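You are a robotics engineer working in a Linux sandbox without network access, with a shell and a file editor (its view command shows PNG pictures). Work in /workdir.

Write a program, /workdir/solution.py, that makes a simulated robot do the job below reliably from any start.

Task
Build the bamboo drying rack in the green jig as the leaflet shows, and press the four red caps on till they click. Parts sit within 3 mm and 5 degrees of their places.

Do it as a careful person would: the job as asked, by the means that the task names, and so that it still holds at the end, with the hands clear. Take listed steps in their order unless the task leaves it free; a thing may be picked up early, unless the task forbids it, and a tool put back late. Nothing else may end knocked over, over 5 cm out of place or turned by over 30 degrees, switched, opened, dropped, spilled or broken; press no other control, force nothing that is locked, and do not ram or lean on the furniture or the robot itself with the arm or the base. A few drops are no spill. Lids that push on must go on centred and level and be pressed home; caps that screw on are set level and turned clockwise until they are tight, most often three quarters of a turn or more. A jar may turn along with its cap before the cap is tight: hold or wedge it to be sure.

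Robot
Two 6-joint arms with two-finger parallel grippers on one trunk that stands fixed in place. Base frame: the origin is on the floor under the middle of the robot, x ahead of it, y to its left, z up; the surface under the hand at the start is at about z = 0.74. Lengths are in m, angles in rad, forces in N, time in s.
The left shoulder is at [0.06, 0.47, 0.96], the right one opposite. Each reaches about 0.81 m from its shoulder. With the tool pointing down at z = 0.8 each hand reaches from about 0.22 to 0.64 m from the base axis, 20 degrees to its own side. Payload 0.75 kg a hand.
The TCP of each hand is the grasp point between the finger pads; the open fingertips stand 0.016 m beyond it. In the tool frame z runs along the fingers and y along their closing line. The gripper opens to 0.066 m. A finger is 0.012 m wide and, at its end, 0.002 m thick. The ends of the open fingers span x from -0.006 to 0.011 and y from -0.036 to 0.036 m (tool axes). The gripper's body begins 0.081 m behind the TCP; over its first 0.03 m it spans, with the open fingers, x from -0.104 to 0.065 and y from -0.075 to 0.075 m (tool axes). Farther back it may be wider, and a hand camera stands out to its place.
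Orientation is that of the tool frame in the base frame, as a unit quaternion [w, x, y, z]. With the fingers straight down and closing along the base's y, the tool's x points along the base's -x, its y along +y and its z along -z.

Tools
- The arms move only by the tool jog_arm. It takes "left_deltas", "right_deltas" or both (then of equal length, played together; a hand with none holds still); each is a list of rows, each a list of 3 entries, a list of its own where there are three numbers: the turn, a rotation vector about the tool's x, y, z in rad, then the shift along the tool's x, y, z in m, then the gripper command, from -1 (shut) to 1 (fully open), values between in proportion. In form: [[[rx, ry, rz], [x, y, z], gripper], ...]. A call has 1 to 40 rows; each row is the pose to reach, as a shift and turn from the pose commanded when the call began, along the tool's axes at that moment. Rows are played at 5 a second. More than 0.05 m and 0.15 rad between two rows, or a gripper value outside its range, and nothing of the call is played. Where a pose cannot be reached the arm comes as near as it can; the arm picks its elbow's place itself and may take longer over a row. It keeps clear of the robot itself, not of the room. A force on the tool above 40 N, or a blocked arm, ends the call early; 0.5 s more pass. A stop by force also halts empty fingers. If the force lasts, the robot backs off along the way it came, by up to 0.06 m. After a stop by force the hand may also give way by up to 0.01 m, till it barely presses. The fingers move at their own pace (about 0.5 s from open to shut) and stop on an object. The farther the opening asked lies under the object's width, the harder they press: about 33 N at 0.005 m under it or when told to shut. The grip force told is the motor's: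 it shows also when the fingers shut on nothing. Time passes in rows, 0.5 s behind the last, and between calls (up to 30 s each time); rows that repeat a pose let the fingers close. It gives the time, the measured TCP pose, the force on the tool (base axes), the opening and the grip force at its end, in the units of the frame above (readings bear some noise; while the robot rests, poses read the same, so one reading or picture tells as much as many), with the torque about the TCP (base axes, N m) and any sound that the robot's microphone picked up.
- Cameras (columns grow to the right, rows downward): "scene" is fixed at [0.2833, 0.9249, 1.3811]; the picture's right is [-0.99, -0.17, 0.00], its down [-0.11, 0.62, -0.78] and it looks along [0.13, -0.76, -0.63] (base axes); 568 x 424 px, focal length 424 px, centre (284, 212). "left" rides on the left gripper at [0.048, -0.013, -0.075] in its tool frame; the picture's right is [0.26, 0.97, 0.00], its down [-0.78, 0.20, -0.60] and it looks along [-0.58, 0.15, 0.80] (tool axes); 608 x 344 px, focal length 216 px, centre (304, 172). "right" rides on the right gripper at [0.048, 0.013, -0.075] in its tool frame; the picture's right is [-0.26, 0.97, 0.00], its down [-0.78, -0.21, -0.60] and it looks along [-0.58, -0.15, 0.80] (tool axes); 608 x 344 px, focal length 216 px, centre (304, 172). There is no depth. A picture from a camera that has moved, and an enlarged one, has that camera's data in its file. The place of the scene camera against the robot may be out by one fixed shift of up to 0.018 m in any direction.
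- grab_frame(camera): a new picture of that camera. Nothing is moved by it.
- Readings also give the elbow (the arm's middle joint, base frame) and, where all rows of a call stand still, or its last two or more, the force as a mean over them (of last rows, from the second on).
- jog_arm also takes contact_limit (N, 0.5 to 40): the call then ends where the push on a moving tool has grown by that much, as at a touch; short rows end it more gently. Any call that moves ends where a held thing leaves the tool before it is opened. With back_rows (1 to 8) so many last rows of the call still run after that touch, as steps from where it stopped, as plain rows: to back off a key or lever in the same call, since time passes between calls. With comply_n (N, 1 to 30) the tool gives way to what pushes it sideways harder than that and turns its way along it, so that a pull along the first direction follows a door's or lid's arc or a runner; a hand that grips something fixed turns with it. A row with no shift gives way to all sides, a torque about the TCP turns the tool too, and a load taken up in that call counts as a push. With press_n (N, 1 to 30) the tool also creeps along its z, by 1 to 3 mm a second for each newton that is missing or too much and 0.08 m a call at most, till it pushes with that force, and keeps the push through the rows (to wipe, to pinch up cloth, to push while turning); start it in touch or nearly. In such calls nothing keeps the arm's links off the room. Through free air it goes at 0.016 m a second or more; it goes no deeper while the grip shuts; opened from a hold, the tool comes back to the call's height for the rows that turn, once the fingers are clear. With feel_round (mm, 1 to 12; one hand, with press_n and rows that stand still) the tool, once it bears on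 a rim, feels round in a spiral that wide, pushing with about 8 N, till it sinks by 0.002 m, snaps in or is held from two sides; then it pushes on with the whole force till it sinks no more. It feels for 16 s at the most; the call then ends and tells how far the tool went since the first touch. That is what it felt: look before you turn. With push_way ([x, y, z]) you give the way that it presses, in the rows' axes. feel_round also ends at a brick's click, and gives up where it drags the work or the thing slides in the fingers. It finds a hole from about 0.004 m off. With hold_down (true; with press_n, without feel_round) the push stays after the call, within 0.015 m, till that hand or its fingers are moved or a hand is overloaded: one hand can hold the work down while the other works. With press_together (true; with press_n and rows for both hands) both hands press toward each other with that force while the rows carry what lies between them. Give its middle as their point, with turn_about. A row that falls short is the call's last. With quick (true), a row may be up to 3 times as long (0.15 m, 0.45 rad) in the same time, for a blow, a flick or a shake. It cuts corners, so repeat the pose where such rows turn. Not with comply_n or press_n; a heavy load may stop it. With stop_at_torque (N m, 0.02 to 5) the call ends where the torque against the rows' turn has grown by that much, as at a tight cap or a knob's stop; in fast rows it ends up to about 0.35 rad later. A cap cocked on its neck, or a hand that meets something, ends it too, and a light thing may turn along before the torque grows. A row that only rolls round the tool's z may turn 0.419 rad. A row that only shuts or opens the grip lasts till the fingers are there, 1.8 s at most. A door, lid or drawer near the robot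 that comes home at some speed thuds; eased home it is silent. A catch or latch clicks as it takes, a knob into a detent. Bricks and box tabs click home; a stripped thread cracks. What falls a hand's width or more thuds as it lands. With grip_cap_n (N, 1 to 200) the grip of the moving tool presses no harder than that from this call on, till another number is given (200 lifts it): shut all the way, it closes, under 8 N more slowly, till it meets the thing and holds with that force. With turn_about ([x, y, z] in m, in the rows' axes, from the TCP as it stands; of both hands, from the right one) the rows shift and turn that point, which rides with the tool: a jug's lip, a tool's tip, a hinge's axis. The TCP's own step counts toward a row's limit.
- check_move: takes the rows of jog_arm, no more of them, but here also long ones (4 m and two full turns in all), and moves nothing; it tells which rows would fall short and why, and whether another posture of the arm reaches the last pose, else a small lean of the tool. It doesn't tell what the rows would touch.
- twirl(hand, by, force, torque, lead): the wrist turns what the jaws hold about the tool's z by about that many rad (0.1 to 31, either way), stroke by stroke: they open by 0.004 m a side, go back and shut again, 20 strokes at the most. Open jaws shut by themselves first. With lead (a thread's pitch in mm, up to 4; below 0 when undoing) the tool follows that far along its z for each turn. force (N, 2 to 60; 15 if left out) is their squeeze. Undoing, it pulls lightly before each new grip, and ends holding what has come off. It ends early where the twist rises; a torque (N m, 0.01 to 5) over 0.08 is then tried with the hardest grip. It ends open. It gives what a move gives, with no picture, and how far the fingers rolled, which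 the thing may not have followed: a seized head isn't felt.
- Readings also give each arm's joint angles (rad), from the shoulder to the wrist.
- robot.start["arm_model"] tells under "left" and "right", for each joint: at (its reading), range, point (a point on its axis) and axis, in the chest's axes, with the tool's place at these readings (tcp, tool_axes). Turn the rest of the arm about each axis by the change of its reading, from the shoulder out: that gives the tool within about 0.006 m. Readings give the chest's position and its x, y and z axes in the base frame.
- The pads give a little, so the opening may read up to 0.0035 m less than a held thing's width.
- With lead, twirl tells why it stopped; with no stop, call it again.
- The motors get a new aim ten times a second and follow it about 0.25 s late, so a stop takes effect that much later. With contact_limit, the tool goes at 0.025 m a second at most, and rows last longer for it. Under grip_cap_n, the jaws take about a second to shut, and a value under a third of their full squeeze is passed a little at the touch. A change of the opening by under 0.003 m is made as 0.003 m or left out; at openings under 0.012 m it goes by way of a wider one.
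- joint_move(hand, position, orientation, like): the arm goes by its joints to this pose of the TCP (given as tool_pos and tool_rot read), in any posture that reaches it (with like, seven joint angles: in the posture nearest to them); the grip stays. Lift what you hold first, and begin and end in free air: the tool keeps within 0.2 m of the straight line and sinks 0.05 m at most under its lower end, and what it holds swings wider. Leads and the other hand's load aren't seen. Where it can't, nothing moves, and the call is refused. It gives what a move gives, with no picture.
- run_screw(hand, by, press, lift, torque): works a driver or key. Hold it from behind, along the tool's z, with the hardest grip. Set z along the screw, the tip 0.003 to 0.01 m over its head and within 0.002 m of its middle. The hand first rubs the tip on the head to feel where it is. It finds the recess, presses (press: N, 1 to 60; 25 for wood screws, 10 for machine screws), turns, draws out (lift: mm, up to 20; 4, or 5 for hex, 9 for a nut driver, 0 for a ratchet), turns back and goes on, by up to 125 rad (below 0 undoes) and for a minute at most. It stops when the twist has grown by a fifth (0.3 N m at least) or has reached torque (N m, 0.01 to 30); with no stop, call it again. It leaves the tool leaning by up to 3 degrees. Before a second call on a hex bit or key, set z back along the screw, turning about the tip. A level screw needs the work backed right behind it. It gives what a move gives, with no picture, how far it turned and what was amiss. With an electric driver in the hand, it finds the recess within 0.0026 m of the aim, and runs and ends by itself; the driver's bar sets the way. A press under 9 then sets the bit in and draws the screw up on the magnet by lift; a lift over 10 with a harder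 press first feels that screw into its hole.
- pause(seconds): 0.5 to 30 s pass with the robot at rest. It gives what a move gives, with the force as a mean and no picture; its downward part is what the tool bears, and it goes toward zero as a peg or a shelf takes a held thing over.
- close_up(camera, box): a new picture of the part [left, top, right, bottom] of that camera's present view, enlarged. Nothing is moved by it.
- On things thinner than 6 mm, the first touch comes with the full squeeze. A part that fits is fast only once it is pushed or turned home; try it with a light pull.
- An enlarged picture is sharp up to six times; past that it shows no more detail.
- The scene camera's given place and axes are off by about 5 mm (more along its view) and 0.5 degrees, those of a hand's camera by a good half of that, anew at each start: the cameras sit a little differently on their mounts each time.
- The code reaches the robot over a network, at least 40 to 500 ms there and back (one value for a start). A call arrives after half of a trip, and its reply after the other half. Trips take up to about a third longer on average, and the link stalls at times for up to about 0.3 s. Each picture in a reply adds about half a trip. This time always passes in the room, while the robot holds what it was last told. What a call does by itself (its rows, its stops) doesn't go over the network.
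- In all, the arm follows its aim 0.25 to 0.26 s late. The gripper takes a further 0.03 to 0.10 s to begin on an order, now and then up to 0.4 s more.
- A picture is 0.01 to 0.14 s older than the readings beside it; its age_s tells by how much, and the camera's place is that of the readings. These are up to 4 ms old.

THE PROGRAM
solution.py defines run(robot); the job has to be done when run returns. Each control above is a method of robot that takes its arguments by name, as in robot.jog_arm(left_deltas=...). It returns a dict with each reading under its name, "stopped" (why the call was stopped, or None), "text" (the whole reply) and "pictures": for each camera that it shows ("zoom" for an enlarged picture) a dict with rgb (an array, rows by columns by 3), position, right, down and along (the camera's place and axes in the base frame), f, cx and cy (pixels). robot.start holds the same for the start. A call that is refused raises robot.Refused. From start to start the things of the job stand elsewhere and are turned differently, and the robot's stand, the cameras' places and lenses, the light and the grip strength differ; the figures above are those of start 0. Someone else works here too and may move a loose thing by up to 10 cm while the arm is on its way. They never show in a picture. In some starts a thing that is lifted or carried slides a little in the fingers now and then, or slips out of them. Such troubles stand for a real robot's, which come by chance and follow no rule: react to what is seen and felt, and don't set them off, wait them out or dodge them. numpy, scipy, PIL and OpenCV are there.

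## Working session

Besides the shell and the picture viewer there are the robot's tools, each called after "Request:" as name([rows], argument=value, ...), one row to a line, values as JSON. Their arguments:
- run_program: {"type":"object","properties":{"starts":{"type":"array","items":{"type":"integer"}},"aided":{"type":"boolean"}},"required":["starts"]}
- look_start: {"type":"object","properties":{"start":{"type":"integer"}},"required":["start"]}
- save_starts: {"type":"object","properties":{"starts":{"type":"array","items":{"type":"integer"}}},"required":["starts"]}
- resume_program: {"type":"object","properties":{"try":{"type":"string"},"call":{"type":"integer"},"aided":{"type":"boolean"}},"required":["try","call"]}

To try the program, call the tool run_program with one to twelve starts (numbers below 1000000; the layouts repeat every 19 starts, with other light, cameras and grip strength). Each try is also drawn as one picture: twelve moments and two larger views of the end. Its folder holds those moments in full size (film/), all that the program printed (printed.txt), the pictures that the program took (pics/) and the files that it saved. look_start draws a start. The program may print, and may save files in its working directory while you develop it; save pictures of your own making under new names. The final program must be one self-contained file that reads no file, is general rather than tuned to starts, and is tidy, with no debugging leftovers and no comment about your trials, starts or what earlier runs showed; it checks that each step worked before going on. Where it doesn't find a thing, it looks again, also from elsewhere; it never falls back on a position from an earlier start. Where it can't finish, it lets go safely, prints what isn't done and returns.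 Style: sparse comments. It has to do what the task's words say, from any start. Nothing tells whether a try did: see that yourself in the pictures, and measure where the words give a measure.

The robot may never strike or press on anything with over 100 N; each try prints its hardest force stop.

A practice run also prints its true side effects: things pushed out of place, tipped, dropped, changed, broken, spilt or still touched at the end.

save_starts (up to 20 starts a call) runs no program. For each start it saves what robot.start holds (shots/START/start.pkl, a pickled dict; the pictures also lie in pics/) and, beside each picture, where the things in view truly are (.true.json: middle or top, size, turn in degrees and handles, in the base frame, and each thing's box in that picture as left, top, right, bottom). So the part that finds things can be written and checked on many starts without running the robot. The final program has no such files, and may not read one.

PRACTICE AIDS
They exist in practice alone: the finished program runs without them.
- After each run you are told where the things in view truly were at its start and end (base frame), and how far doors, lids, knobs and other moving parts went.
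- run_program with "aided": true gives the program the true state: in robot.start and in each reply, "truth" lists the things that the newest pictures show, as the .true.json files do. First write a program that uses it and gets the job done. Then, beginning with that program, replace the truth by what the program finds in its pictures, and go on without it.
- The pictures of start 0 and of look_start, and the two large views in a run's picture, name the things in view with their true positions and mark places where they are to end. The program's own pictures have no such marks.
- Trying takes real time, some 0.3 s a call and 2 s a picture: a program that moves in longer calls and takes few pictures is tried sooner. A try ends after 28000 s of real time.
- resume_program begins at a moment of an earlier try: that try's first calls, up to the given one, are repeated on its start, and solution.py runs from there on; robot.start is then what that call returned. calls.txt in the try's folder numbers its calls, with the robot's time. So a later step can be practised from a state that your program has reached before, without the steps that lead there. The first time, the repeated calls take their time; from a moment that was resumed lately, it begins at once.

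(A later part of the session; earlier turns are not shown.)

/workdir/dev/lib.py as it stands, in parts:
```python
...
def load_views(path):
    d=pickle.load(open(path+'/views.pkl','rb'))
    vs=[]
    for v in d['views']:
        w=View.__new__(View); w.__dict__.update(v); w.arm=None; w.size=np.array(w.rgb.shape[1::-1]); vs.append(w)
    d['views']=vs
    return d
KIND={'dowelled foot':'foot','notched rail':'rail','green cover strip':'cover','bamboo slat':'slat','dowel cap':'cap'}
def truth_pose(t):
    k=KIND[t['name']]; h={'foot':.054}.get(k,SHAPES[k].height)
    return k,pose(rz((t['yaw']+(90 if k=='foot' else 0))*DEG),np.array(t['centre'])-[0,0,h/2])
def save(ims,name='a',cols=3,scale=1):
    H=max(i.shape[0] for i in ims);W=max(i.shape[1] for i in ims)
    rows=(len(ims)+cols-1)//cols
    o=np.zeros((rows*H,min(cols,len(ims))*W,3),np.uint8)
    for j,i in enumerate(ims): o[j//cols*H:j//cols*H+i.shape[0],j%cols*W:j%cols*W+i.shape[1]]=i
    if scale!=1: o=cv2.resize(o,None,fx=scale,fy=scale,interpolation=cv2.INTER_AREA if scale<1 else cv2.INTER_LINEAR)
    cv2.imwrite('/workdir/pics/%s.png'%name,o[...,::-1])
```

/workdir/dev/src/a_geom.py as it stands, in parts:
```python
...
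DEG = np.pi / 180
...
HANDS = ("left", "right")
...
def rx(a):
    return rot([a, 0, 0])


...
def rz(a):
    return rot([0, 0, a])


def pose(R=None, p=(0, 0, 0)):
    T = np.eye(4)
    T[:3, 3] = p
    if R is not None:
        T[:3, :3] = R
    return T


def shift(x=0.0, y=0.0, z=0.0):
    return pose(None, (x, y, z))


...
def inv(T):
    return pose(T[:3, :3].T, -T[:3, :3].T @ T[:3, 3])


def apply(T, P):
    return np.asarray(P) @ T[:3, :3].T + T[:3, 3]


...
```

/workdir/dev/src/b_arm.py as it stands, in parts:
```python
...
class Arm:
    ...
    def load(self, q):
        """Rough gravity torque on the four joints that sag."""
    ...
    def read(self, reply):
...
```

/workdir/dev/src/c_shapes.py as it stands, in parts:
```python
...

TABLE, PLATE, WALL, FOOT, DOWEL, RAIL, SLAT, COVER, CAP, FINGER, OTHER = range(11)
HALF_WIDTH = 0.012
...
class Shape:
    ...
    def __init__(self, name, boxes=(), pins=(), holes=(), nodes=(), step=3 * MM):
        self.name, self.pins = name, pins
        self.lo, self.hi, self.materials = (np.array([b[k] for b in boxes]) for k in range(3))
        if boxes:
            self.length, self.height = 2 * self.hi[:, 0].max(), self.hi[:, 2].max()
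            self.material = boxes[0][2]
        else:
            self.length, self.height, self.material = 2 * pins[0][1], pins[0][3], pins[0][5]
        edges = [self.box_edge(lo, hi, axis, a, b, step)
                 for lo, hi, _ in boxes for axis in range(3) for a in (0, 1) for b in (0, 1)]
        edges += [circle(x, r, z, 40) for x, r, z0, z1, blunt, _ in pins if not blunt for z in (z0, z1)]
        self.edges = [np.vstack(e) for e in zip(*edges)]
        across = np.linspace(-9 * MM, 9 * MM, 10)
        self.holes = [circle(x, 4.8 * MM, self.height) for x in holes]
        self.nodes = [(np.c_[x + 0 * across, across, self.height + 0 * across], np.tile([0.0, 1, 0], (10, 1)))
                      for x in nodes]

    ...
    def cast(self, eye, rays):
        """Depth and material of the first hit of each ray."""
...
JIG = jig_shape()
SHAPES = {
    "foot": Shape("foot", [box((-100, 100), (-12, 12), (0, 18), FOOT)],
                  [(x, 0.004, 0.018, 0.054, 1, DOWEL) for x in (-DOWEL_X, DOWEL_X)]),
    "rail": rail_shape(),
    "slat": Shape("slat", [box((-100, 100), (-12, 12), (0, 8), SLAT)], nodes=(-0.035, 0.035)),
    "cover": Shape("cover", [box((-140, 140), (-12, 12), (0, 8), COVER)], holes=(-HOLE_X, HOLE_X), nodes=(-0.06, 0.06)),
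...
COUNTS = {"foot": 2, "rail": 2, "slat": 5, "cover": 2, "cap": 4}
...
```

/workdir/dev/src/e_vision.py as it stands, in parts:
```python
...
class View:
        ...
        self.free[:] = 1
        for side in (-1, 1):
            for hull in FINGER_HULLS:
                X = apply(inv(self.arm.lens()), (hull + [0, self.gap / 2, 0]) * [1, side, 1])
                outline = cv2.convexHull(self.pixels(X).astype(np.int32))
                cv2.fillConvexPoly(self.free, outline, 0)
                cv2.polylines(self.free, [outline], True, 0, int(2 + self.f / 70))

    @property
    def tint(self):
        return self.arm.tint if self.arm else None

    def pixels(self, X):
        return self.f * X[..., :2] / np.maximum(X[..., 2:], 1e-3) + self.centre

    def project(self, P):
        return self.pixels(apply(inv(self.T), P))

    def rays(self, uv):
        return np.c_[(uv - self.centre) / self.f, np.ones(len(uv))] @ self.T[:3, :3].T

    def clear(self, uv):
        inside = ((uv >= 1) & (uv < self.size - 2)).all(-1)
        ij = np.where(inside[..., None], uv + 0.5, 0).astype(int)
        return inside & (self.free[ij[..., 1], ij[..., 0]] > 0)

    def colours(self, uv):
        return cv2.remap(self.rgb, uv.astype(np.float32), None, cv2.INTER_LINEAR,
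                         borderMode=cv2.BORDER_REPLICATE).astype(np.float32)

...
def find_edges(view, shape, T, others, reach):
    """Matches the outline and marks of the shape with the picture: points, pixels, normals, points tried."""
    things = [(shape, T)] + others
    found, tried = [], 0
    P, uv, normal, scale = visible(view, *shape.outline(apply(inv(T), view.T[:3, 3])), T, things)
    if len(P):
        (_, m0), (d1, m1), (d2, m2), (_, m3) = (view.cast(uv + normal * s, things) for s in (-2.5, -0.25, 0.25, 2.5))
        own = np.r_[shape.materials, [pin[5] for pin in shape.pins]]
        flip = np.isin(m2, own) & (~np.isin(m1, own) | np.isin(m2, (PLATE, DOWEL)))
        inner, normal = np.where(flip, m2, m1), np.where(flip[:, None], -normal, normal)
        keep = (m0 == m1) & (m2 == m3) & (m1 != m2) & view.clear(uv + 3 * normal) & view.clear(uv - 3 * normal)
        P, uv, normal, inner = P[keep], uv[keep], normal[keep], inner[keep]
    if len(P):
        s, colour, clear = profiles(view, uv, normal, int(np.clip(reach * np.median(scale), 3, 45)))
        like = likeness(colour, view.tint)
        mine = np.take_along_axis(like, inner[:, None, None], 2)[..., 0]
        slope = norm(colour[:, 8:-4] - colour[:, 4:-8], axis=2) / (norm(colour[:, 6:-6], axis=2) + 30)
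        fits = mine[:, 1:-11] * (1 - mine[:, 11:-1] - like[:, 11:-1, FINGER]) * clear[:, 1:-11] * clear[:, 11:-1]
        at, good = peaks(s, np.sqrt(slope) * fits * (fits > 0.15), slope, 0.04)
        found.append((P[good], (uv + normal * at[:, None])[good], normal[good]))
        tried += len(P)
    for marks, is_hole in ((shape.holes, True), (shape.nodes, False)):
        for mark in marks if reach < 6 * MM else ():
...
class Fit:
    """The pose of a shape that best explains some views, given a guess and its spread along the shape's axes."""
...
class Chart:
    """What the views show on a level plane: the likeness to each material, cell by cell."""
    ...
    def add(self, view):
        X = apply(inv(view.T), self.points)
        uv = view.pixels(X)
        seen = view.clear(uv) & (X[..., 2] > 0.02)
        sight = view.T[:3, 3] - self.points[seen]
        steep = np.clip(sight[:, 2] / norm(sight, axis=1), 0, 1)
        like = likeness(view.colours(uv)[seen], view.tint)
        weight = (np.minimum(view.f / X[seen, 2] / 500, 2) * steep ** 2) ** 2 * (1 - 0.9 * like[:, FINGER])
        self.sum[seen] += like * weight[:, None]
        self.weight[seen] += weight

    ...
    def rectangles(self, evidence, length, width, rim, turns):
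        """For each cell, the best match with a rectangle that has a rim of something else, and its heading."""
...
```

View /workdir/pics/a.png

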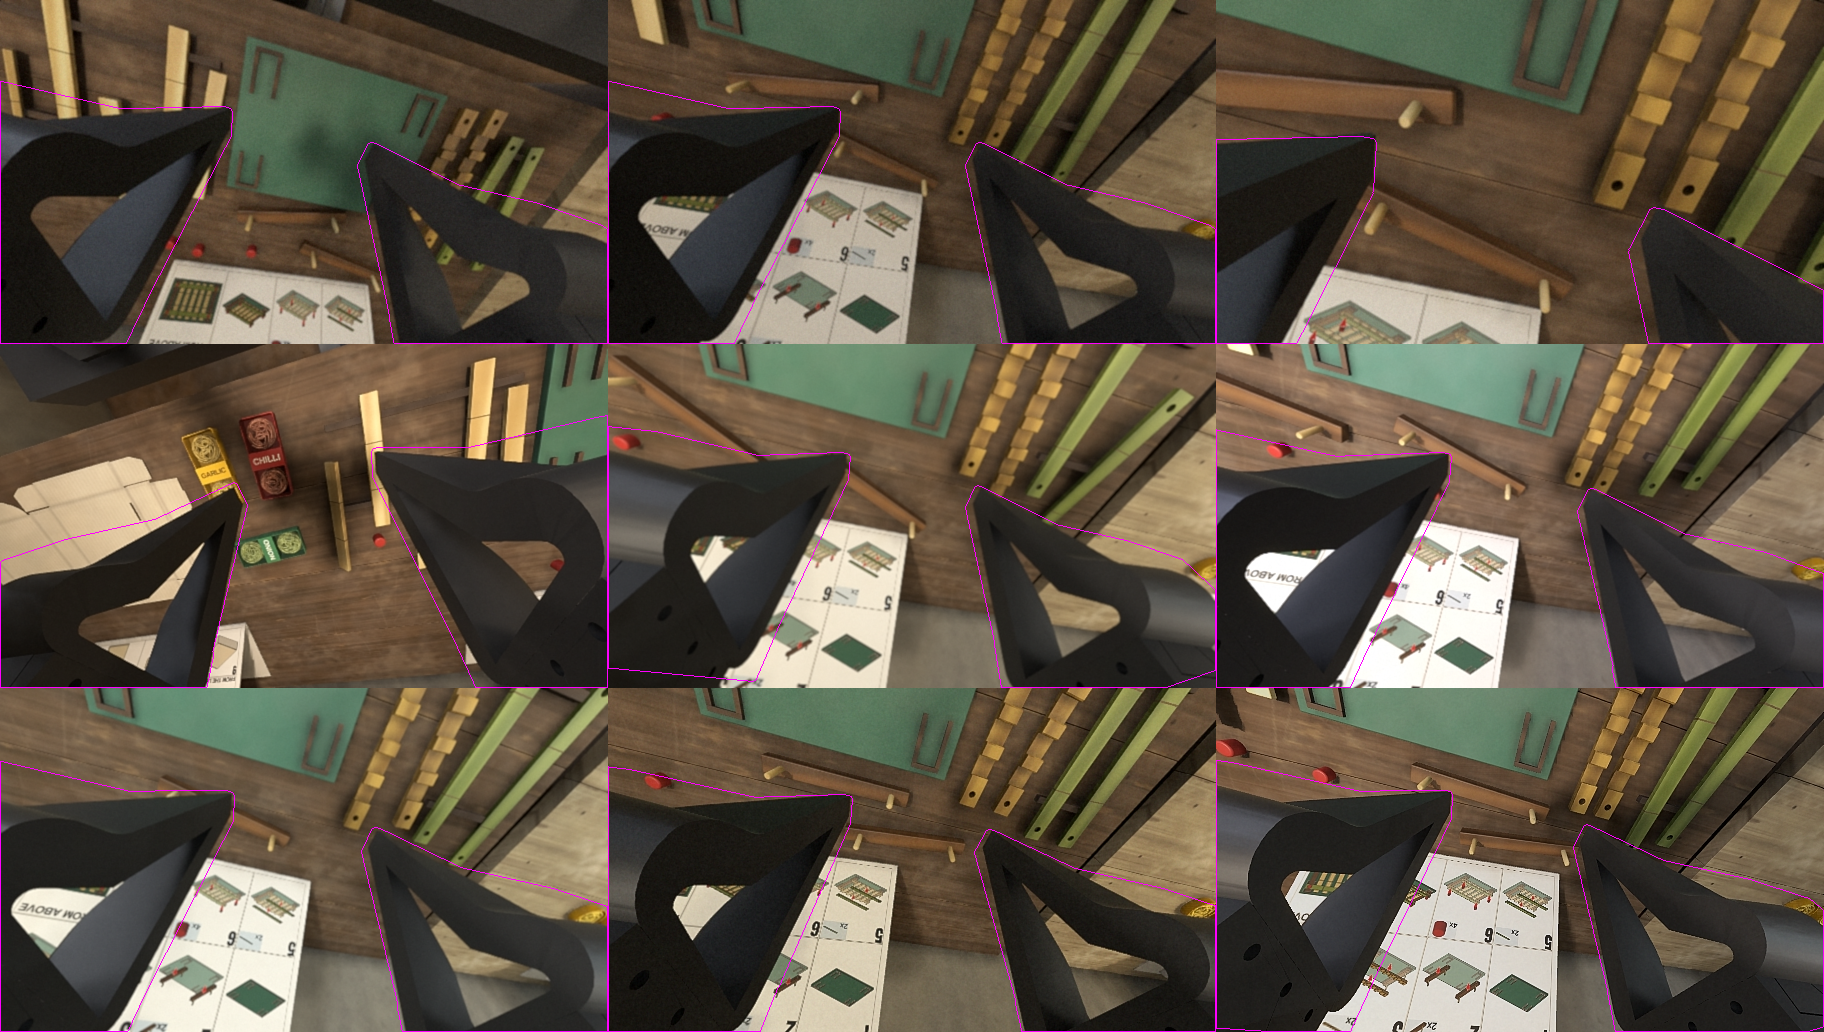

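```bash
cd /workdir && cat > dev/label.py <<'E'
exec(open('/workdir/dev/lib.py').read())
rng=np.random.default_rng(0)
out=[]
for path in sorted(glob.glob('runs/01[01]_start*')):
    d=load_views(path); s=int(path.split('start')[1])
    things=[(JIG,d['jig'])]; bad=[]
    for t in d['truth']:
        if t['name'] in KIND and t.get('tilt',0)<2:
            k,T=truth_pose(t); things.append((SHAPES[k],T))
        elif 'size' in t: bad.append(t)
    for vi,v in enumerate(d['views']):
        if v.hand is None: continue
        uv=rng.uniform([2,2],v.size-3,(12000,2)).round()
        free=v.clear(uv)
        dep,m=v.cast(uv,things)
        rays=v.rays(uv); tt=(0.74-v.T[2,3])/np.minimum(rays[:,2],-1e-3); P=v.T[:3,3]+rays*tt[:,None]
        r=np.maximum(2,0.0035*v.f/np.minimum(dep,tt))[:,None]
        ok=free.copy()
        for o in((1,0),(0,1),(-1,0),(0,-1),(.7,.7),(-.7,.7),(.7,-.7),(-.7,-.7)):
            ok&=v.cast(uv+r*o,things)[1]==m
        j=d['jig'][:3,3]
        ont=(P[:,0]>j[0]-0.13)&(P[:,0]<j[0]+0.24)&(P[:,1]>j[1]-0.47)&(P[:,1]<j[1]+0.36)
        for t in bad:
            q=(P-t['centre'])@rz(t['yaw']*DEG); ont&=~((abs(q[:,0])<t['size'][0]/2+0.03)&(abs(q[:,1])<t['size'][1]/2+0.03))
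        ok&=(m!=TABLE)|ont
        er=cv2.erode(1-v.free,np.ones((25,25),np.uint8))[uv[:,1].astype(int),uv[:,0].astype(int)]>0
        rgb=cv2.blur(v.rgb,(2,2))[uv[:,1].astype(int),uv[:,0].astype(int)]
        keep=ok&((m>PLATE)|(rng.random(len(m))<0.15))
        out.append(dict(start=s,hand=v.hand,vi=vi,rgb=rgb[keep],m=m[keep]))
pickle.dump(out,open('dev/lab.pkl','wb'))
E
time python dev/label.py && python - <<'E'
exec(open('dev/lib.py').read())
L=pickle.load(open('dev/lab.pkl','rb'))
names='TABLE PLATE WALL FOOT DOWEL RAIL SLAT COVER CAP'.split()
for s in sorted({l['start'] for l in L}):
  for h in HANDS:
    X=np.vstack([l['rgb'] for l in L if l['start']==s and l['hand']==h]).astype(float)+4; m=np.concatenate([l['m'] for l in L if l['start']==s and l['hand']==h])
    F=np.c_[np.log(X[:,0]/X[:,1]),np.log(X[:,2]/X[:,1]),np.log(X[:,1])]
    p=np.median(F[m==PLATE],0)
    print('%2d'%s,h[0],'%5.2f %5.2f'%tuple(p[:2]),'|'.join('%s %5.2f %5.2f %4.1f'%(names[k][:2],*(np.median(F[m==k],0)-p)) if (m==k).sum()>30 else ' '*19 for k in (TABLE,FOOT,RAIL,SLAT,COVER,CAP)))
E
```

```text
 0 l -0.23 -0.30 TA  0.50 -0.05 -0.5|FO  0.59 -0.18 -0.7|RA  0.53 -0.37 -0.2|SL  0.37 -0.15  0.3|CO  0.25 -0.35  0.0|CA  1.09 -0.02 -0.9
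 0 r -0.26 -0.31 TA  0.52 -0.05 -0.5|FO  0.62 -0.20 -0.9|RA  0.55 -0.35 -0.4|SL  0.43 -0.15  0.4|CO  0.27 -0.26  0.2|CA  1.17 -0.00 -0.7
 1 l -0.28 -0.24 TA  0.51 -0.06 -0.5|FO  0.62 -0.19 -0.5|RA  0.54 -0.37 -0.1|SL  0.39 -0.14  0.5|CO  0.25 -0.38 -0.0|                   
 1 r -0.31 -0.24 TA  0.54 -0.04 -0.4|FO  0.64 -0.18 -0.8|RA  0.59 -0.42 -0.6|SL  0.45 -0.16  0.5|CO  0.29 -0.39 -0.3|CA  1.23 -0.01 -0.8
 2 l -0.24 -0.26 TA  0.52 -0.06 -0.5|FO  0.63 -0.24 -0.6|RA  0.54 -0.39 -0.1|SL  0.40 -0.15  0.5|CO  0.25 -0.41  0.1|CA  1.29  0.02 -1.3
 2 r -0.18 -0.30 TA  0.54 -0.05 -0.4|FO  0.65 -0.22 -0.7|RA  0.60 -0.50 -0.6|SL  0.43 -0.18  0.4|CO  0.27 -0.45 -0.3|CA  1.37  0.01 -1.1
 3 l -0.27 -0.25 TA  0.51 -0.05 -0.5|FO  0.62 -0.21 -0.5|RA  0.54 -0.40 -0.2|SL  0.30 -0.13  0.5|CO  0.25 -0.39  0.0|                   
 3 r -0.31 -0.25 TA  0.54 -0.04 -0.4|FO  0.66 -0.24 -0.9|RA  0.60 -0.45 -0.6|SL  0.46 -0.16  0.5|CO  0.29 -0.41 -0.3|CA  1.27 -0.01 -1.0
 4 l -0.21 -0.27 TA  0.50 -0.07 -0.4|FO  0.62 -0.27 -0.9|RA  0.51 -0.37 -0.1|SL  0.31 -0.09  0.3|CO  0.24 -0.39  0.1|CA  1.23 -0.04 -1.0
 4 r -0.21 -0.33 TA  0.52 -0.07 -0.4|FO  0.64 -0.27 -1.0|RA  0.56 -0.41 -0.4|SL  0.31 -0.05  0.4|CO  0.27 -0.37 -0.1|CA  1.18 -0.07 -0.7
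 5 l -0.28 -0.15 TA  0.51 -0.06 -0.4|FO  0.61 -0.19 -0.3|RA  0.54 -0.39 -0.3|SL  0.31 -0.09  0.5|CO  0.25 -0.42 -0.2|CA  1.05  0.02 -0.5
 5 r -0.30 -0.21 TA  0.55 -0.05 -0.4|FO  0.67 -0.21 -0.6|RA  0.62 -0.43 -0.5|SL  0.42 -0.12  0.5|CO  0.29 -0.50 -0.3|CA  1.27  0.03 -0.6
 6 l -0.26 -0.25 TA  0.51 -0.07 -0.5|FO  0.59 -0.16 -0.6|RA  0.54 -0.39 -0.1|SL  0.43 -0.18  0.4|CO  0.25 -0.43  0.0|CA  1.31 -0.02 -1.2
 6 r -0.26 -0.27 TA  0.53 -0.04 -0.4|FO  0.62 -0.17 -0.8|RA  0.57 -0.40 -0.3|SL  0.43 -0.15  0.5|CO  0.27 -0.38  0.1|CA  1.26  0.04 -0.7
 7 l -0.33 -0.20 TA  0.52 -0.05 -0.4|FO  0.63 -0.19 -0.7|RA  0.55 -0.40 -0.1|SL  0.44 -0.17  0.4|CO  0.26 -0.40  0.1|CA  1.29  0.02 -1.2
 7 r -0.35 -0.22 TA  0.53 -0.05 -0.4|FO  0.65 -0.20 -0.7|RA  0.58 -0.41 -0.3|SL  0.46 -0.18  0.5|CO  0.28 -0.42  0.1|CA  1.28  0.03 -1.0
 8 l -0.18 -0.29 TA  0.52 -0.07 -0.4|FO  0.64 -0.23 -0.7|RA  0.55 -0.41 -0.1|SL  0.40 -0.15  0.5|CO  0.26 -0.41  0.1|CA  1.20 -0.03 -0.8
 8 r -0.32 -0.23 TA  0.54 -0.05 -0.4|FO  0.65 -0.22 -0.9|RA  0.59 -0.42 -0.6|SL  0.46 -0.19  0.4|CO  0.30 -0.43 -0.3|CA  1.30 -0.04 -1.2
 9 l -0.28 -0.25 TA  0.52 -0.06 -0.5|FO  0.63 -0.19 -0.5|RA  0.55 -0.38 -0.1|SL  0.42 -0.16  0.5|CO  0.26 -0.40  0.1|CA  1.28  0.05 -0.7
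 9 r -0.28 -0.24 TA  0.54 -0.05 -0.4|FO  0.66 -0.19 -0.9|RA  0.59 -0.42 -0.5|SL  0.45 -0.17  0.5|CO  0.28 -0.44 -0.0|CA  1.30  0.05 -0.8
10 l -0.29 -0.19 TA  0.51 -0.07 -0.4|FO  0.59 -0.17 -0.4|RA  0.52 -0.39 -0.1|SL  0.32 -0.11  0.4|CO  0.23 -0.42  0.1|CA  1.26  0.01 -1.1
10 r -0.25 -0.26 TA  0.53 -0.07 -0.4|FO  0.63 -0.19 -0.9|RA  0.55 -0.37 -0.4|SL  0.38 -0.15  0.4|CO  0.25 -0.36 -0.0|CA  1.27  0.04 -0.7
11 l -0.28 -0.26 TA  0.52 -0.06 -0.5|FO  0.61 -0.18 -0.4|RA  0.55 -0.38 -0.1|SL  0.42 -0.16  0.5|CO  0.27 -0.41  0.0|CA  1.21  0.03 -0.5
11 r -0.29 -0.29 TA  0.53 -0.04 -0.4|FO  0.64 -0.19 -0.5|RA  0.57 -0.41 -0.3|SL  0.45 -0.18  0.5|CO  0.28 -0.38  0.1|CA  1.34  0.03 -0.7
12 l -0.25 -0.21 TA  0.50 -0.07 -0.5|FO  0.60 -0.20 -0.5|RA  0.52 -0.42 -0.2|SL  0.31 -0.08  0.5|CO  0.22 -0.45 -0.0|CA  1.30  0.00 -1.4
12 r -0.37 -0.21 TA  0.55 -0.06 -0.3|FO  0.64 -0.17 -0.6|RA  0.59 -0.44 -0.3|SL  0.37 -0.07  0.5|CO  0.27 -0.44 -0.1|CA  1.29  0.04 -1.1
real	4m9.313s
user	4m5.349s
sys	0m3.823s
```

```bash
cd /workdir && cat > dev/scat.py <<'E'
exec(open('dev/lib.py').read())
L=pickle.load(open('dev/lab.pkl','rb'))
Fs=[];ms=[]
for s in sorted({l['start'] for l in L}):
  for h in HANDS:
    X=np.vstack([l['rgb'] for l in L if l['start']==s and l['hand']==h]).astype(float)+4; m=np.concatenate([l['m'] for l in L if l['start']==s and l['hand']==h])
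    X+=np.random.uniform(-.5,.5,X.shape)
    F=np.c_[np.log(X[:,0]/X[:,1]),np.log(X[:,2]/X[:,1]),np.log(X[:,1])]
    F[:,:2]-=np.median(F[m==PLATE],0)[:2]; Fs.append(F);ms.append(m)
F=np.vstack(Fs);m=np.concatenate(ms)
np.savez('dev/F.npz',F=F,m=m)
col={TABLE:(150,150,150),PLATE:(0,200,200),FOOT:(255,90,0),RAIL:(255,220,0),SLAT:(255,255,255),COVER:(0,255,0),CAP:(255,0,100),WALL:(100,100,255),DOWEL:(255,0,255)}
print({k:(m==k).sum() for k in col})
ims=[]
for a,b,ra,rb in((0,1,(-.2,1.0),(-.8,.3)),(0,2,(-.2,1.0),(2.5,5.7)),(1,2,(-.8,.3),(2.5,5.7))):
    im=np.zeros((560,600,3))
    for k,c in col.items():
        H=np.histogram2d(F[m==k,b],F[m==k,a],(560,600),(rb,ra))[0][::-1]
        if H.sum()<200: continue
        H=cv2.GaussianBlur(H,(0,0),2.5); H=(H/H.max())**0.5
        im=np.maximum(im,H[...,None]*c)
    im=im.astype(np.uint8).copy()
    for x in np.arange(-1,6,.2):
        if ra[0]<=x<=ra[1]: cv2.putText(im,'%.1f'%x,(int((x-ra[0])/(ra[1]-ra[0])*600)-10,555),0,.4,(255,255,255))
        if rb[0]<=x<=rb[1]: cv2.putText(im,'%.1f'%x,(0,int(560-(x-rb[0])/(rb[1]-rb[0])*560)),0,.4,(255,255,255))
    ims.append(im)
save(ims)
E
python dev/scat.py
```

```text
{0: np.int64(136610), 1: np.int64(188910), 3: np.int64(88668), 5: np.int64(96740), 6: np.int64(102872), 7: np.int64(36313), 8: np.int64(6576), 2: np.int64(24831), 4: np.int64(1526)}
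```

View /workdir/pics/a.png

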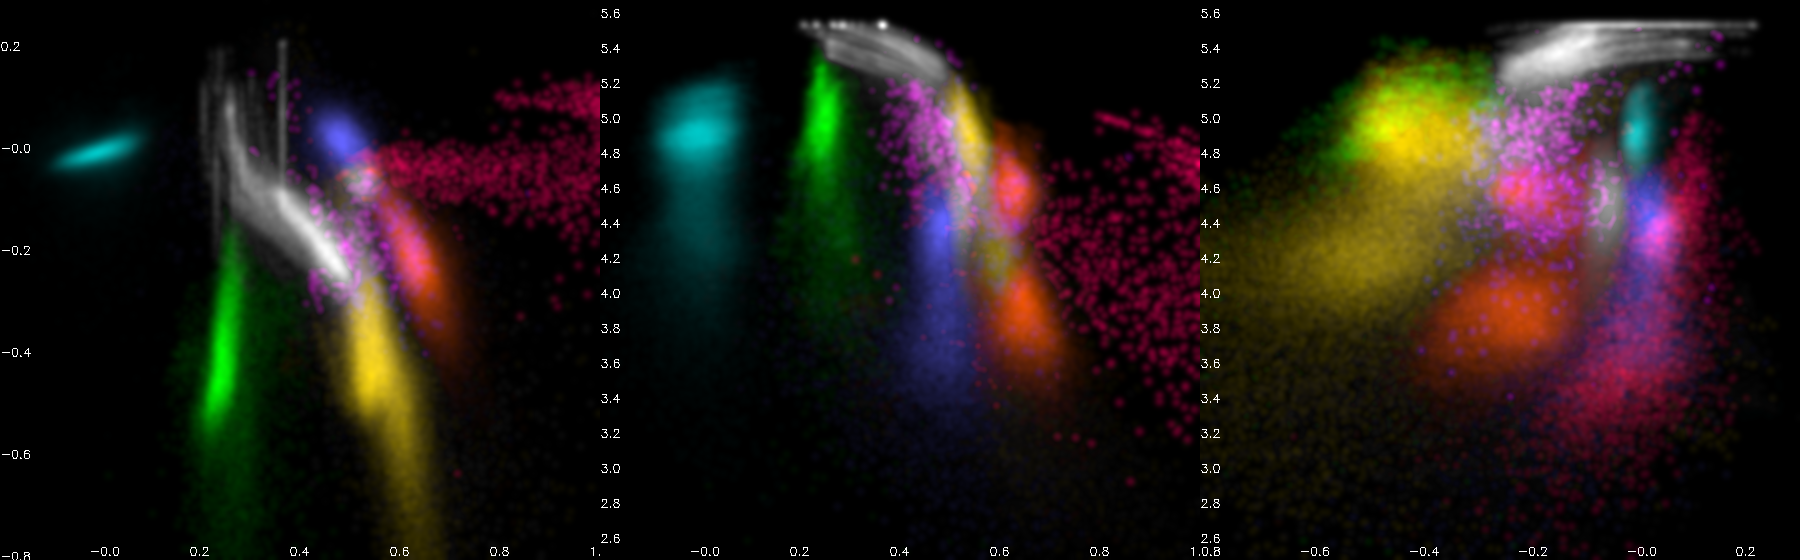

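```bash
cd /workdir && cat > dev/gm.py <<'E'
exec(open('dev/lib.py').read())
L=pickle.load(open('dev/lab.pkl','rb'))
Xs=[];ms=[]
for s in sorted({l['start'] for l in L}):
  d=load_views(glob.glob('runs/01[01]_start%d'%s)[0])
  for h in HANDS:
    X=np.vstack([l['rgb'] for l in L if l['start']==s and l['hand']==h]).astype(float); m=np.concatenate([l['m'] for l in L if l['start']==s and l['hand']==h])
    p=X[m==PLATE]; tint=np.array([.75,1,.77])/np.median(p/p[:,1:2].clip(1),0)
    fg=[]
    for v in d['views']:
        if v.hand==h and v.f<260:
            c=cv2.blur(v.rgb,(2,2))[cv2.erode(1-v.free,np.ones((21,21),np.uint8))>0].astype(float)[::97]; c2=c*tint
            fg.append(c[(c2[:,0]<c2[:,2]*1.15+3)&(c2[:,1]<c2[:,0]*1.25+3)&(c2[:,1]<125)])
    fg=np.vstack(fg)
    X=np.vstack([X,fg]); m=np.r_[m,[FINGER]*len(fg)]
    Xs.append((X+np.random.uniform(-.5,.5,X.shape)).clip(0)*tint);ms.append(m)
X=np.vstack(Xs);m=np.concatenate(ms); m[m==DOWEL]=SLAT
np.savez('dev/X.npz',X=X,m=m)
for o in (4,10,16,24,35):
    l=np.log(X+o);F=np.c_[l[:,0]-l[:,1],l[:,2]-l[:,1]]
    sc=norm(np.median(F[m==FOOT],0)-np.median(F[m==TABLE],0))
    print(o,[((np.percentile(F[m==k],90,0)-np.percentile(F[m==k],10,0))/sc).round(2).tolist() for k in (TABLE,PLATE,FOOT,RAIL,COVER)])
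E
python dev/gm.py
```

```text
4 [[0.38, 0.48], [0.59, 0.26], [0.73, 1.27], [0.67, 1.97], [0.46, 1.67]]
10 [[0.41, 0.48], [0.64, 0.28], [0.74, 1.21], [0.67, 1.89], [0.51, 1.72]]
16 [[0.44, 0.51], [0.69, 0.3], [0.78, 1.23], [0.68, 1.93], [0.55, 1.8]]
24 [[0.5, 0.58], [0.77, 0.35], [0.86, 1.31], [0.71, 2.06], [0.61, 1.93]]
35 [[0.6, 0.7], [0.88, 0.43], [1.0, 1.49], [0.76, 2.31], [0.68, 2.14]]
```

```bash
cd /workdir && cat > dev/gm2.py <<'E'
exec(open('dev/lib.py').read())
z=np.load('dev/X.npz');X,m=z['X'],z['m']
l=np.log(X+8);F=np.c_[l[:,0]-l[:,1],l[:,2]-l[:,1],l[:,1]]
names='TABLE PLATE WALL FOOT DOWEL RAIL SLAT COVER CAP FINGER'.split()
rng=np.random.default_rng(0)
rows=[]
for k,n in((TABLE,1),(PLATE,1),(WALL,1),(FOOT,2),(RAIL,2),(SLAT,3),(COVER,2),(CAP,1),(FINGER,1)):
    f=F[m==k]; f=f[rng.choice(len(f),20000)]
    if k==CAP: f=f[f[:,0]>0.5]
    if k==SLAT: # weight shaded faces up
        sh=F[(m==k)]; sh=sh[(sh[:,2]<5.15)&(sh[:,0]<.3)&(sh[:,1]<-.36)&(sh[:,1]>-.62)]; f=np.vstack([f,sh[rng.choice(len(sh),8000)]])
    q=np.argsort(np.argsort(f[:,2]))*n//len(f); r=np.eye(n)[q]; w=np.ones_like(r)
    for it in range(40):
        P=[];W=[];par=[]
        for j in range(n):
            ww=r[:,j]*w[:,j]; mu=ww@f/ww.sum(); C=((f-mu).T*ww)@(f-mu)/r[:,j].sum()
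            d2=(((f-mu)@np.linalg.inv(C))*(f-mu)).sum(1)
            P.append(r[:,j].mean()*(1+d2/6)**-4.5/np.sqrt(np.linalg.det(C)));W.append(9/(6+d2));par.append((r[:,j].mean(),mu,C))
        r=np.array(P).T;r/=r.sum(1,keepdims=True);w=np.array(W).T
    for pi,mu,C in par:
        o=[2,1,0];Lc=np.linalg.cholesky(C[np.ix_(o,o)])
        print('%-6s %.2f'%(names[k],pi),mu.round(2),np.sqrt(np.diag(C)).round(3),[round(C[a,b]/np.sqrt(C[a,a]*C[b,b]),2) for a,b in((0,1),(0,2),(1,2))])
E
python dev/gm2.py | sed 's/np.float64//g'
```

```text
TABLE  1.00 [ 0.23 -0.29  4.51] [0.021 0.027 0.219] [(-0.24), (-0.08), (0.04)]
PLATE  1.00 [-0.27 -0.24  4.92] [0.033 0.015 0.186] [(0.61), (0.01), (0.08)]
WALL   1.00 [ 0.2  -0.23  4.3 ] [0.03  0.036 0.298] [(-0.33), (0.1), (0.22)]
FOOT   0.50 [ 0.34 -0.43  4.01] [0.04  0.067 0.171] [(-0.67), (-0.28), (0.17)]
FOOT   0.50 [ 0.32 -0.4   4.64] [0.036 0.061 0.147] [(-0.77), (-0.05), (-0.21)]
RAIL   0.48 [ 0.28 -0.62  4.44] [0.041 0.14  0.294] [(-0.79), (-0.56), (0.45)]
RAIL   0.52 [ 0.25 -0.6   4.95] [0.026 0.078 0.147] [(-0.38), (-0.61), (-0.05)]
SLAT   0.21 [ 0.21 -0.47  4.67] [0.044 0.077 0.307] [(-0.38), (-0.71), (0.32)]
SLAT   0.36 [ 0.19 -0.45  4.96] [0.028 0.041 0.2  ] [(-0.71), (-0.49), (0.5)]
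SLAT   0.43 [ 0.1  -0.35  5.42] [0.063 0.069 0.084] [(-0.81), (-0.57), (0.51)]
COVER  0.17 [ 0.04 -0.65  4.34] [0.077 0.207 0.285] [(0.75), (-0.12), (0.15)]
COVER  0.83 [-0.03 -0.62  5.02] [0.018 0.079 0.159] [(0.55), (0.08), (0.18)]
CAP    1.00 [ 0.96 -0.21  4.06] [0.115 0.054 0.401] [(-0.19), (-0.48), (0.58)]
FINGER 1.00 [ 0.03 -0.07  3.87] [0.034 0.047 0.318] [(-0.42), (-0.35), (0.31)]
```

```bash
cd /workdir && cat > dev/src/d_colour.py <<'E'


# ---------------------------------------------------------------- colours

PLATE_COLOUR = np.array([0.75, 1, 0.77])
# Material; mean and spread of log red/green, log blue/green and log green; how the two ratios go together.
COLOURS = [
    (TABLE, (0.23, -0.29, 4.4), (0.02, 0.026, 0.4), -0.2),
    (PLATE, (-0.27, -0.24, 4.7), (0.045, 0.025, 0.5), 0.5),
    (WALL, (0.19, -0.22, 4.1), (0.035, 0.035, 0.45), -0.4),
    (FOOT, (0.335, -0.42, 4.3), (0.034, 0.06, 0.45), -0.7),
    (RAIL, (0.26, -0.62, 4.7), (0.03, 0.09, 0.4), -0.6),
    (PALE, (0.19, -0.45, 4.9), (0.028, 0.045, 0.35), -0.6),
    (PALE, (0.1, -0.35, 5.42), (0.06, 0.07, 0.09), -0.8),
    (PALE, (0.02, -0.2, 5.55), (0.05, 0.1, 0.04), 0),
    (COVER, (-0.02, -0.63, 4.85), (0.028, 0.11, 0.4), 0.3),
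    (CAP, (0.96, -0.21, 4.1), (0.16, 0.07, 0.5), 0),
    (FINGER, (0.03, -0.07, 3.7), (0.04, 0.05, 0.55), -0.4),
]


def likeness(rgb, tint):
    """How likely each colour is to be each material; without a tint the colour cast is taken as unknown."""
    c = (rgb * (1 if tint is None else tint) + 8).astype(np.float32)
    light = np.log(c[..., 1])
    red, blue = np.log(c[..., 0]) - light, np.log(c[..., 2]) - light
    grain = (1.5 / c[..., 1]) ** 2 + (0.06 ** 2 if tint is None else 0)
    like = np.zeros(light.shape + (OTHER + 1,), np.float32)
    like[..., OTHER] = 4
    for material, mean, spread, link in COLOURS:
        a, b = red - mean[0], blue - mean[1]
        aa, bb, ab = spread[0] ** 2 + grain, spread[1] ** 2 + grain, link * spread[0] * spread[1]
        det = aa * bb - ab * ab
        far = (a * a * bb + b * b * aa - 2 * a * b * ab) / det + ((light - mean[2]) / spread[2]) ** 2
        like[..., material] += (1 + far / 7) ** -5 / np.sqrt(det) / spread[2]
    return like / like.sum(-1, keepdims=True)
E
python - <<'E'
import re
p='/workdir/dev/src/c_shapes.py'; s=open(p).read()
s=s.replace("TABLE, PLATE, WALL, FOOT, DOWEL, RAIL, SLAT, COVER, CAP, FINGER, OTHER = range(11)","TABLE, PLATE, WALL, FOOT, RAIL, PALE, COVER, CAP, FINGER, OTHER = range(10)")
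s=s.replace("1, DOWEL)","1, PALE)").replace("(0, 8), SLAT)","(0, 8), PALE)")
open(p,'w').write(s)
p='/workdir/dev/src/e_vision.py'; s=open(p).read()
s=s.replace("(PLATE, DOWEL)","(PLATE, PALE)")
s=s.replace('''    @property
    def tint(self):
        return self.arm.tint if self.arm else None

''','''    def likeness(self, rgb):
        return likeness(rgb, self.arm.tint if self.arm else None)

''').replace("likeness(colour, view.tint)","view.likeness(colour)").replace("likeness(view.colours(uv)[seen], view.tint)","view.likeness(view.colours(uv)[seen])")
open(p,'w').write(s)
E
cat >> dev/lib.py <<'E'
class FakeArm: pass
def add_tint(d):
    for h in HANDS:
        a=FakeArm(); a.hand=h; cs=[]
        for v in d['views'][:d['n0']]:
            if v.hand==h:
                P=apply(d['jig'],[(x,y,0) for x in np.linspace(-.1,.1,12) for y in np.linspace(-.09,.09,12)])
                uv=v.project(P); cs.append(v.colours(uv[None])[0][v.clear(uv)])
        c=np.vstack(cs); a.tint=PLATE_COLOUR/np.median(c/c[:,1:2].clip(1),0)
        for v in d['views']:
            if v.hand==h: v.arm=a
PAL=np.array([(90,70,60),(0,150,150),(90,90,255),(255,90,0),(255,220,0),(255,255,255),(0,255,0),(255,0,100),(0,0,0),(160,0,255)],float)
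def classmap(v): return (v.likeness(cv2.blur(v.rgb,(2,2)).astype(np.float32))@PAL).astype(np.uint8)
E
python - <<'E'
exec(open('dev/lib.py').read())
ims=[]
for s,i in((6,0),(6,5),(6,12),(5,4),(12,4),(10,13)):
    d=load_views('runs/011_start%d'%s); add_tint(d); v=d['views'][d['n0']+i]
    ims.append(classmap(v))
save(ims,cols=3)
E
```

```text
(no output)
```

View /workdir/pics/a.png

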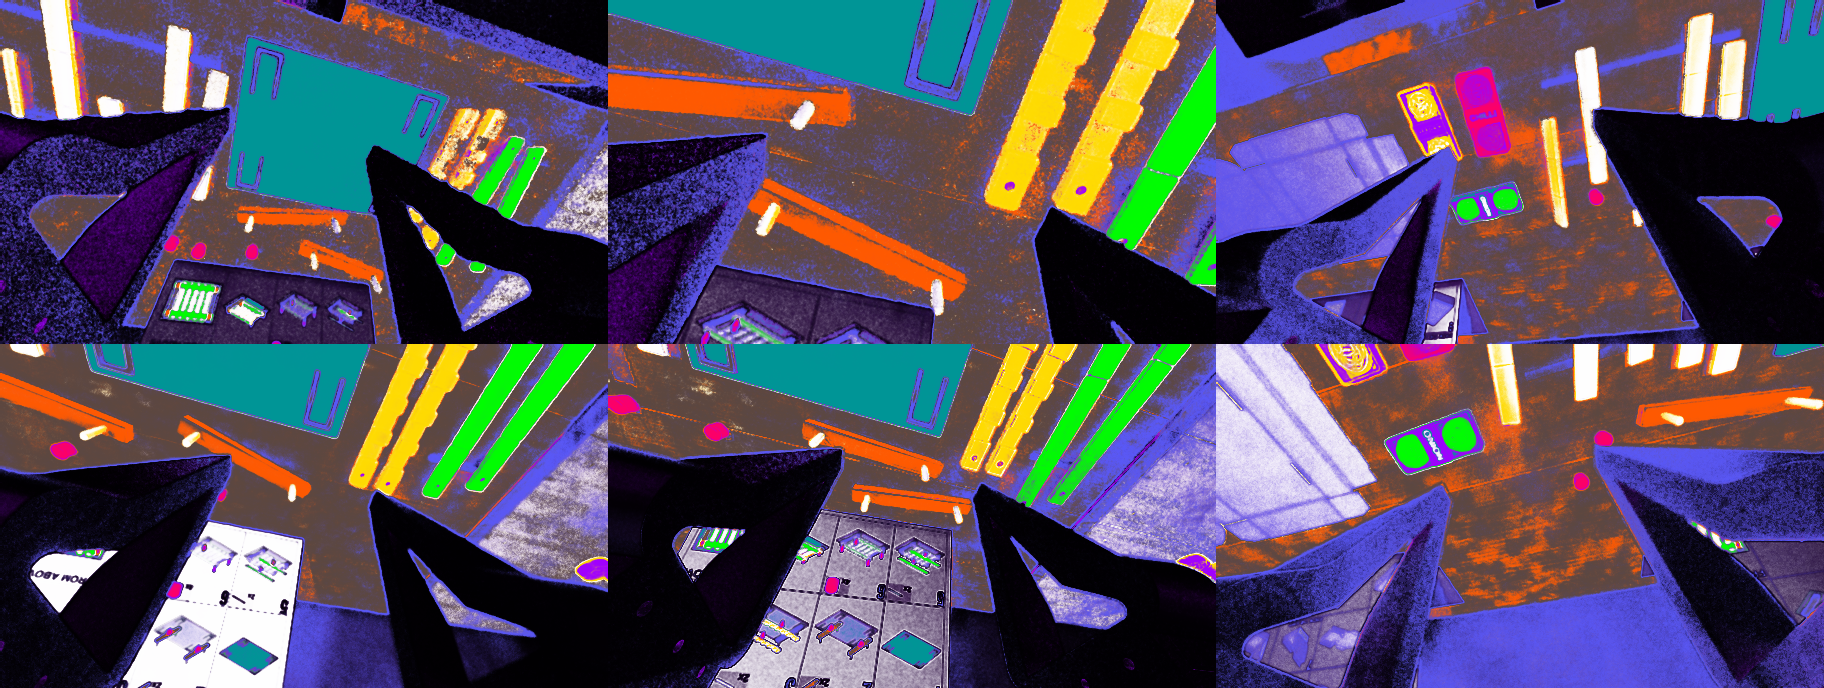

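```bash
cd /workdir && python - <<'E'
p='/workdir/dev/src/d_colour.py'; s=open(p).read()
s=s.replace("    (TABLE, (0.23, -0.29, 4.4), (0.02, 0.026, 0.4), -0.2),\n","    (TABLE, (0.23, -0.29, 4.4), (0.02, 0.026, 0.4), -0.2),\n    (TABLE, (0.26, -0.33, 4.2), (0.024, 0.03, 0.6), -0.4),\n")
open(p,'w').write(s)
E
cat > dev/src/e_world.py <<'E'


# ---------------------------------------------------------------- parts

class Part:
    def __init__(self, kind, T):
        self.kind, self.shape, self.T = kind, SHAPES[kind], T
        self.views = []
        self.placed = False

    @property
    def middle(self):
        return apply(self.T, [0, 0, self.shape.height / 2])


def body_colour(view, shape, T, others):
    """For points along the body that show in the view: whether they do, and how well their colour fits."""
    P = apply(T, shape.core)
    uv = view.project(P)
    seen = view.clear(uv) & (apply(inv(view.T), P)[:, 2] > 0.02)
    if seen.any():
        own, material = view.cast(uv[seen], [(shape, T)])
        seen[seen] = (own <= view.cast(uv[seen], others)[0]) & (material == shape.material)
    return seen, view.likeness(view.colours(uv[None])[0])[:, shape.material] * seen


def resemblance(views, shape, T, others=()):
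    """How much of the body the views show, and the mean fit of its colour."""
    seen, like = np.sum([body_colour(view, shape, T, others) for view in views], axis=0)
    return (seen > 0).mean(), like.sum() / max(seen.sum(), 1)


def best_views(views, shape, T, count=4):
    P = apply(T, shape.core)
    worth = [view.clear(view.project(P)) * (apply(inv(view.T), P)[:, 2] > 0.02)
             * view.f / norm(view.T[:3, 3] - T[:3, 3]) for view in views]
    chosen, covered = [], np.zeros(len(P))
    while len(chosen) < count and worth:
        gains = [(np.sqrt(covered + w) - np.sqrt(covered)).sum() * (i not in chosen) for i, w in enumerate(worth)]
        if max(gains) <= 0:
            break
        chosen.append(int(np.argmax(gains)))
        covered += worth[chosen[-1]]
    return [views[i] for i in chosen]


def nearby(things, T, radius=0.3):
    return [(shape, S) for shape, S in things if norm(S[:2, 3] - T[:2, 3]) < radius]


def loose_spread(kind):
    if kind == "cap":
        return np.array([0.01, 0.01, 0.003, 1e-3, 1e-3, 1e-3])
    return np.array([0.015, 0.01, 0.008, 0.3 if kind in ("slat", "cover") else 0.03, 0.06, 0.06])


def confirm(kind, guess, views, others):
    """Fits a part near the guess; gives the fit if the views bear it out."""
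    shape = SHAPES[kind]
    views = best_views(views, shape, guess)
    if not views:
        return None
    best = None
    for roll in (0, -0.7, 0.7) if kind in ("slat", "cover") else (0,):
        start = guess @ shift(z=shape.height / 2) @ pose(rx(roll)) @ shift(z=-shape.height / 2)
        fit = Fit(shape, guess, views, loose_spread(kind), nearby(others, guess), (9, 5, 2.5, 1.5), start)
        if best is None or fit.support > best.support:
            best = fit
        if best.share > 0.85:
            break
    shown, colour = resemblance(views, shape, best.T, nearby(others, guess))
    trace("confirm", kind, best, shown, colour)
    return best if shown > 0.5 and colour > 0.5 and best.share > 0.5 else None


def candidates(chart, kind):
    shape = SHAPES[kind]
    evidence = chart.evidence(shape.material)
    if kind == "cap":
        score, turned = chart.rectangles(evidence, 0.017, 0.017, 0.022, [0])
    else:
        score, turned = chart.rectangles(evidence, shape.length, 0.02, 0.014, np.arange(-90, 90, 3) * DEG)
    for _ in range(COUNTS[kind] + 4):
        at = np.unravel_index(score.argmax(), score.shape)
        if score[at] < 0.3:
            break
        T = pose(rz(turned[at]), chart.points[at] - [0, 0, shape.height * 0.7])
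        trace("candidate", kind, T, score[at])
        local = np.abs(apply(inv(T), chart.points))
        score[(local[..., 0] < max(0.7 * shape.length, 0.018)) & (local[..., 1] < 0.018)] = -1
        yield T
E
python - <<'E'
p='/workdir/dev/src/c_shapes.py'; s=open(p).read()
s=s.replace('''        across = np.linspace(-9''','''        self.core = np.array([(x, y, min(self.height / 2, 0.009)) for y in (-0.004, 0.004)
                              for x in np.linspace(-0.5, 0.5, 20) * (self.length - 0.012)])
        across = np.linspace(-9''')
open(p,'w').write(s)
E
cat > dev/t_det.py <<'E'
exec(open('dev/lib.py').read())
import time
V=len(sys.argv)>2
def trace(k,*a):
    global last
    if k=='candidate': last=a[2]
    if k=='confirm': globals()['info']='sc %.2f share %.2f sup %d shown %.2f col %.2f'%(last,a[1].share,a[1].support,a[2],a[3])
for path in sorted(glob.glob(sys.argv[1])):
    d=load_views(path); add_tint(d); views=[v for v in d['views'] if v.hand]; J=d['jig']; table=J[2,3]-.012
    t0=time.time()
    truth=[(truth_pose(t),t) for t in d['truth'] if t['name'] in KIND]
    chart=Chart(J[:2,3]-[.22,.6],(.64,1.15),table+.014,.003)
    for v in views: chart.add(v)
    t1=time.time()
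    things=[(JIG,J)]; used=set(); errs=[]
    for kind in SHAPES:
        for T in candidates(chart,kind):
            f=confirm(kind,T,views,things)
            S=f.T if f else T
            c=apply(S,[0,0,(.054 if kind=='foot' else SHAPES[kind].height)/2])
            i=min((i for i in range(len(truth)) if truth[i][0][0]==kind),key=lambda i:norm(np.array(truth[i][1]['centre'])-c))
            e=(c-truth[i][1]['centre'])*1e3; real=norm(e)<15
            tilt=np.arccos(S[2,2])/DEG
            if f: things.append((SHAPES[kind],f.T))
            if f and real: used.add(i); errs.append(e)
            if V or bool(f)!=real or (real and (norm(e)>5 or abs(tilt-truth[i][1]['tilt'])>7)): print('  ',kind,'OK ' if f else 'rej','real' if real else 'FAKE',c.round(3),e.round(1),'tilt %.0f/%d'%(tilt,truth[i][1]['tilt']),info)
    print(path,'%.1f %.1f s'%(t1-t0,time.time()-t1),'missed',[(truth[i][0][0],truth[i][1]['centre']) for i in range(len(truth)) if i not in used],'err',np.mean(errs,0).round(1),np.std(errs,0).round(1))
E
python dev/t_det.py runs/011_start6 v
```

```text
   foot OK  real [0.514 0.13  0.767] [ 3.8 -5.5  0.5] tilt 1/0 sc 0.62 share 0.54 sup 428 shown 1.00 col 0.65
   foot OK  real [0.608 0.26  0.766] [ 7.  -4.7 -1. ] tilt 0/0 sc 0.47 share 0.65 sup 465 shown 1.00 col 0.80
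   rail OK  real [0.399 0.362 0.748] [ 5.5 -2.7  0. ] tilt 0/0 sc 0.58 share 0.81 sup 691 shown 1.00 col 0.83
   rail OK  real [0.389 0.414 0.748] [ 6.  -2.6  0.3] tilt 2/0 sc 0.55 share 0.88 sup 629 shown 1.00 col 0.73
   slat OK  real [ 0.472 -0.158  0.752] [ 3.2 -4.3  0.2] tilt 6/5 sc 0.86 share 1.00 sup 512 shown 1.00 col 0.91
   slat OK  real [ 0.362 -0.22   0.756] [ 3.  -3.7 -0. ] tilt 1/0 sc 0.85 share 0.83 sup 378 shown 1.00 col 0.93
   slat OK  real [ 0.363 -0.081  0.755] [ 3.  -3.7 -0.7] tilt 3/0 sc 0.81 share 1.00 sup 405 shown 1.00 col 0.98
   slat OK  real [ 0.403 -0.032  0.754] [ 3.7 -4.   0.2] tilt 6/6 sc 0.80 share 1.00 sup 646 shown 1.00 col 0.96
   slat OK  real [ 0.441 -0.292  0.751] [ 2.5 -4.7 -1.4] tilt 49/50 sc 0.46 share 1.00 sup 494 shown 1.00 col 0.58
   cover OK  real [0.427 0.534 0.758] [ 7.9 -3.9  1.7] tilt 1/0 sc 0.88 share 1.00 sup 627 shown 1.00 col 0.99
   cover OK  real [0.422 0.466 0.756] [ 6.8 -3.2 -0.3] tilt 1/0 sc 0.85 share 1.00 sup 557 shown 1.00 col 0.97
   cap OK  real [ 0.495 -0.23   0.747] [ 3.1 -4.7 -2.2] tilt 0/0 sc 0.95 share 0.92 sup 260 shown 1.00 col 0.96
   cap OK  real [ 0.62  -0.083  0.751] [ 1.3 -5.6  1.6] tilt 0/0 sc 0.93 share 0.88 sup 225 shown 1.00 col 0.93
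   cap OK  real [ 0.629 -0.032  0.751] [ 1.5 -5.7  2.1] tilt 0/0 sc 0.92 share 0.76 sup 174 shown 1.00 col 0.91
   cap OK  real [0.614 0.068 0.749] [ 3.8 -6.6  0.5] tilt 0/0 sc 0.92 share 0.91 sup 231 shown 1.00 col 0.91
   cap OK  FAKE [ 0.258 -0.359  0.751] [-233.7 -134.3    1.8] tilt 0/0 sc 0.61 share 0.72 sup 152 shown 1.00 col 0.81
   cap rej FAKE [ 0.303 -0.358  0.751] [-189.3 -132.8    1.7] tilt 0/0 sc 0.57 share 0.38 sup 80 shown 1.00 col 0.91
   cap OK  FAKE [ 0.26  -0.396  0.746] [-232.1 -170.7   -2.9] tilt 0/0 sc 0.55 share 0.61 sup 110 shown 1.00 col 0.56
   cap rej FAKE [ 0.324 -0.4    0.751] [-168.3 -174.8    1.7] tilt 0/0 sc 0.54 share 0.44 sup 104 shown 1.00 col 0.89
runs/011_start6 0.5 2.7 s missed [] err [ 4.1 -4.4  0.1] [1.9 1.1 1.1]
```

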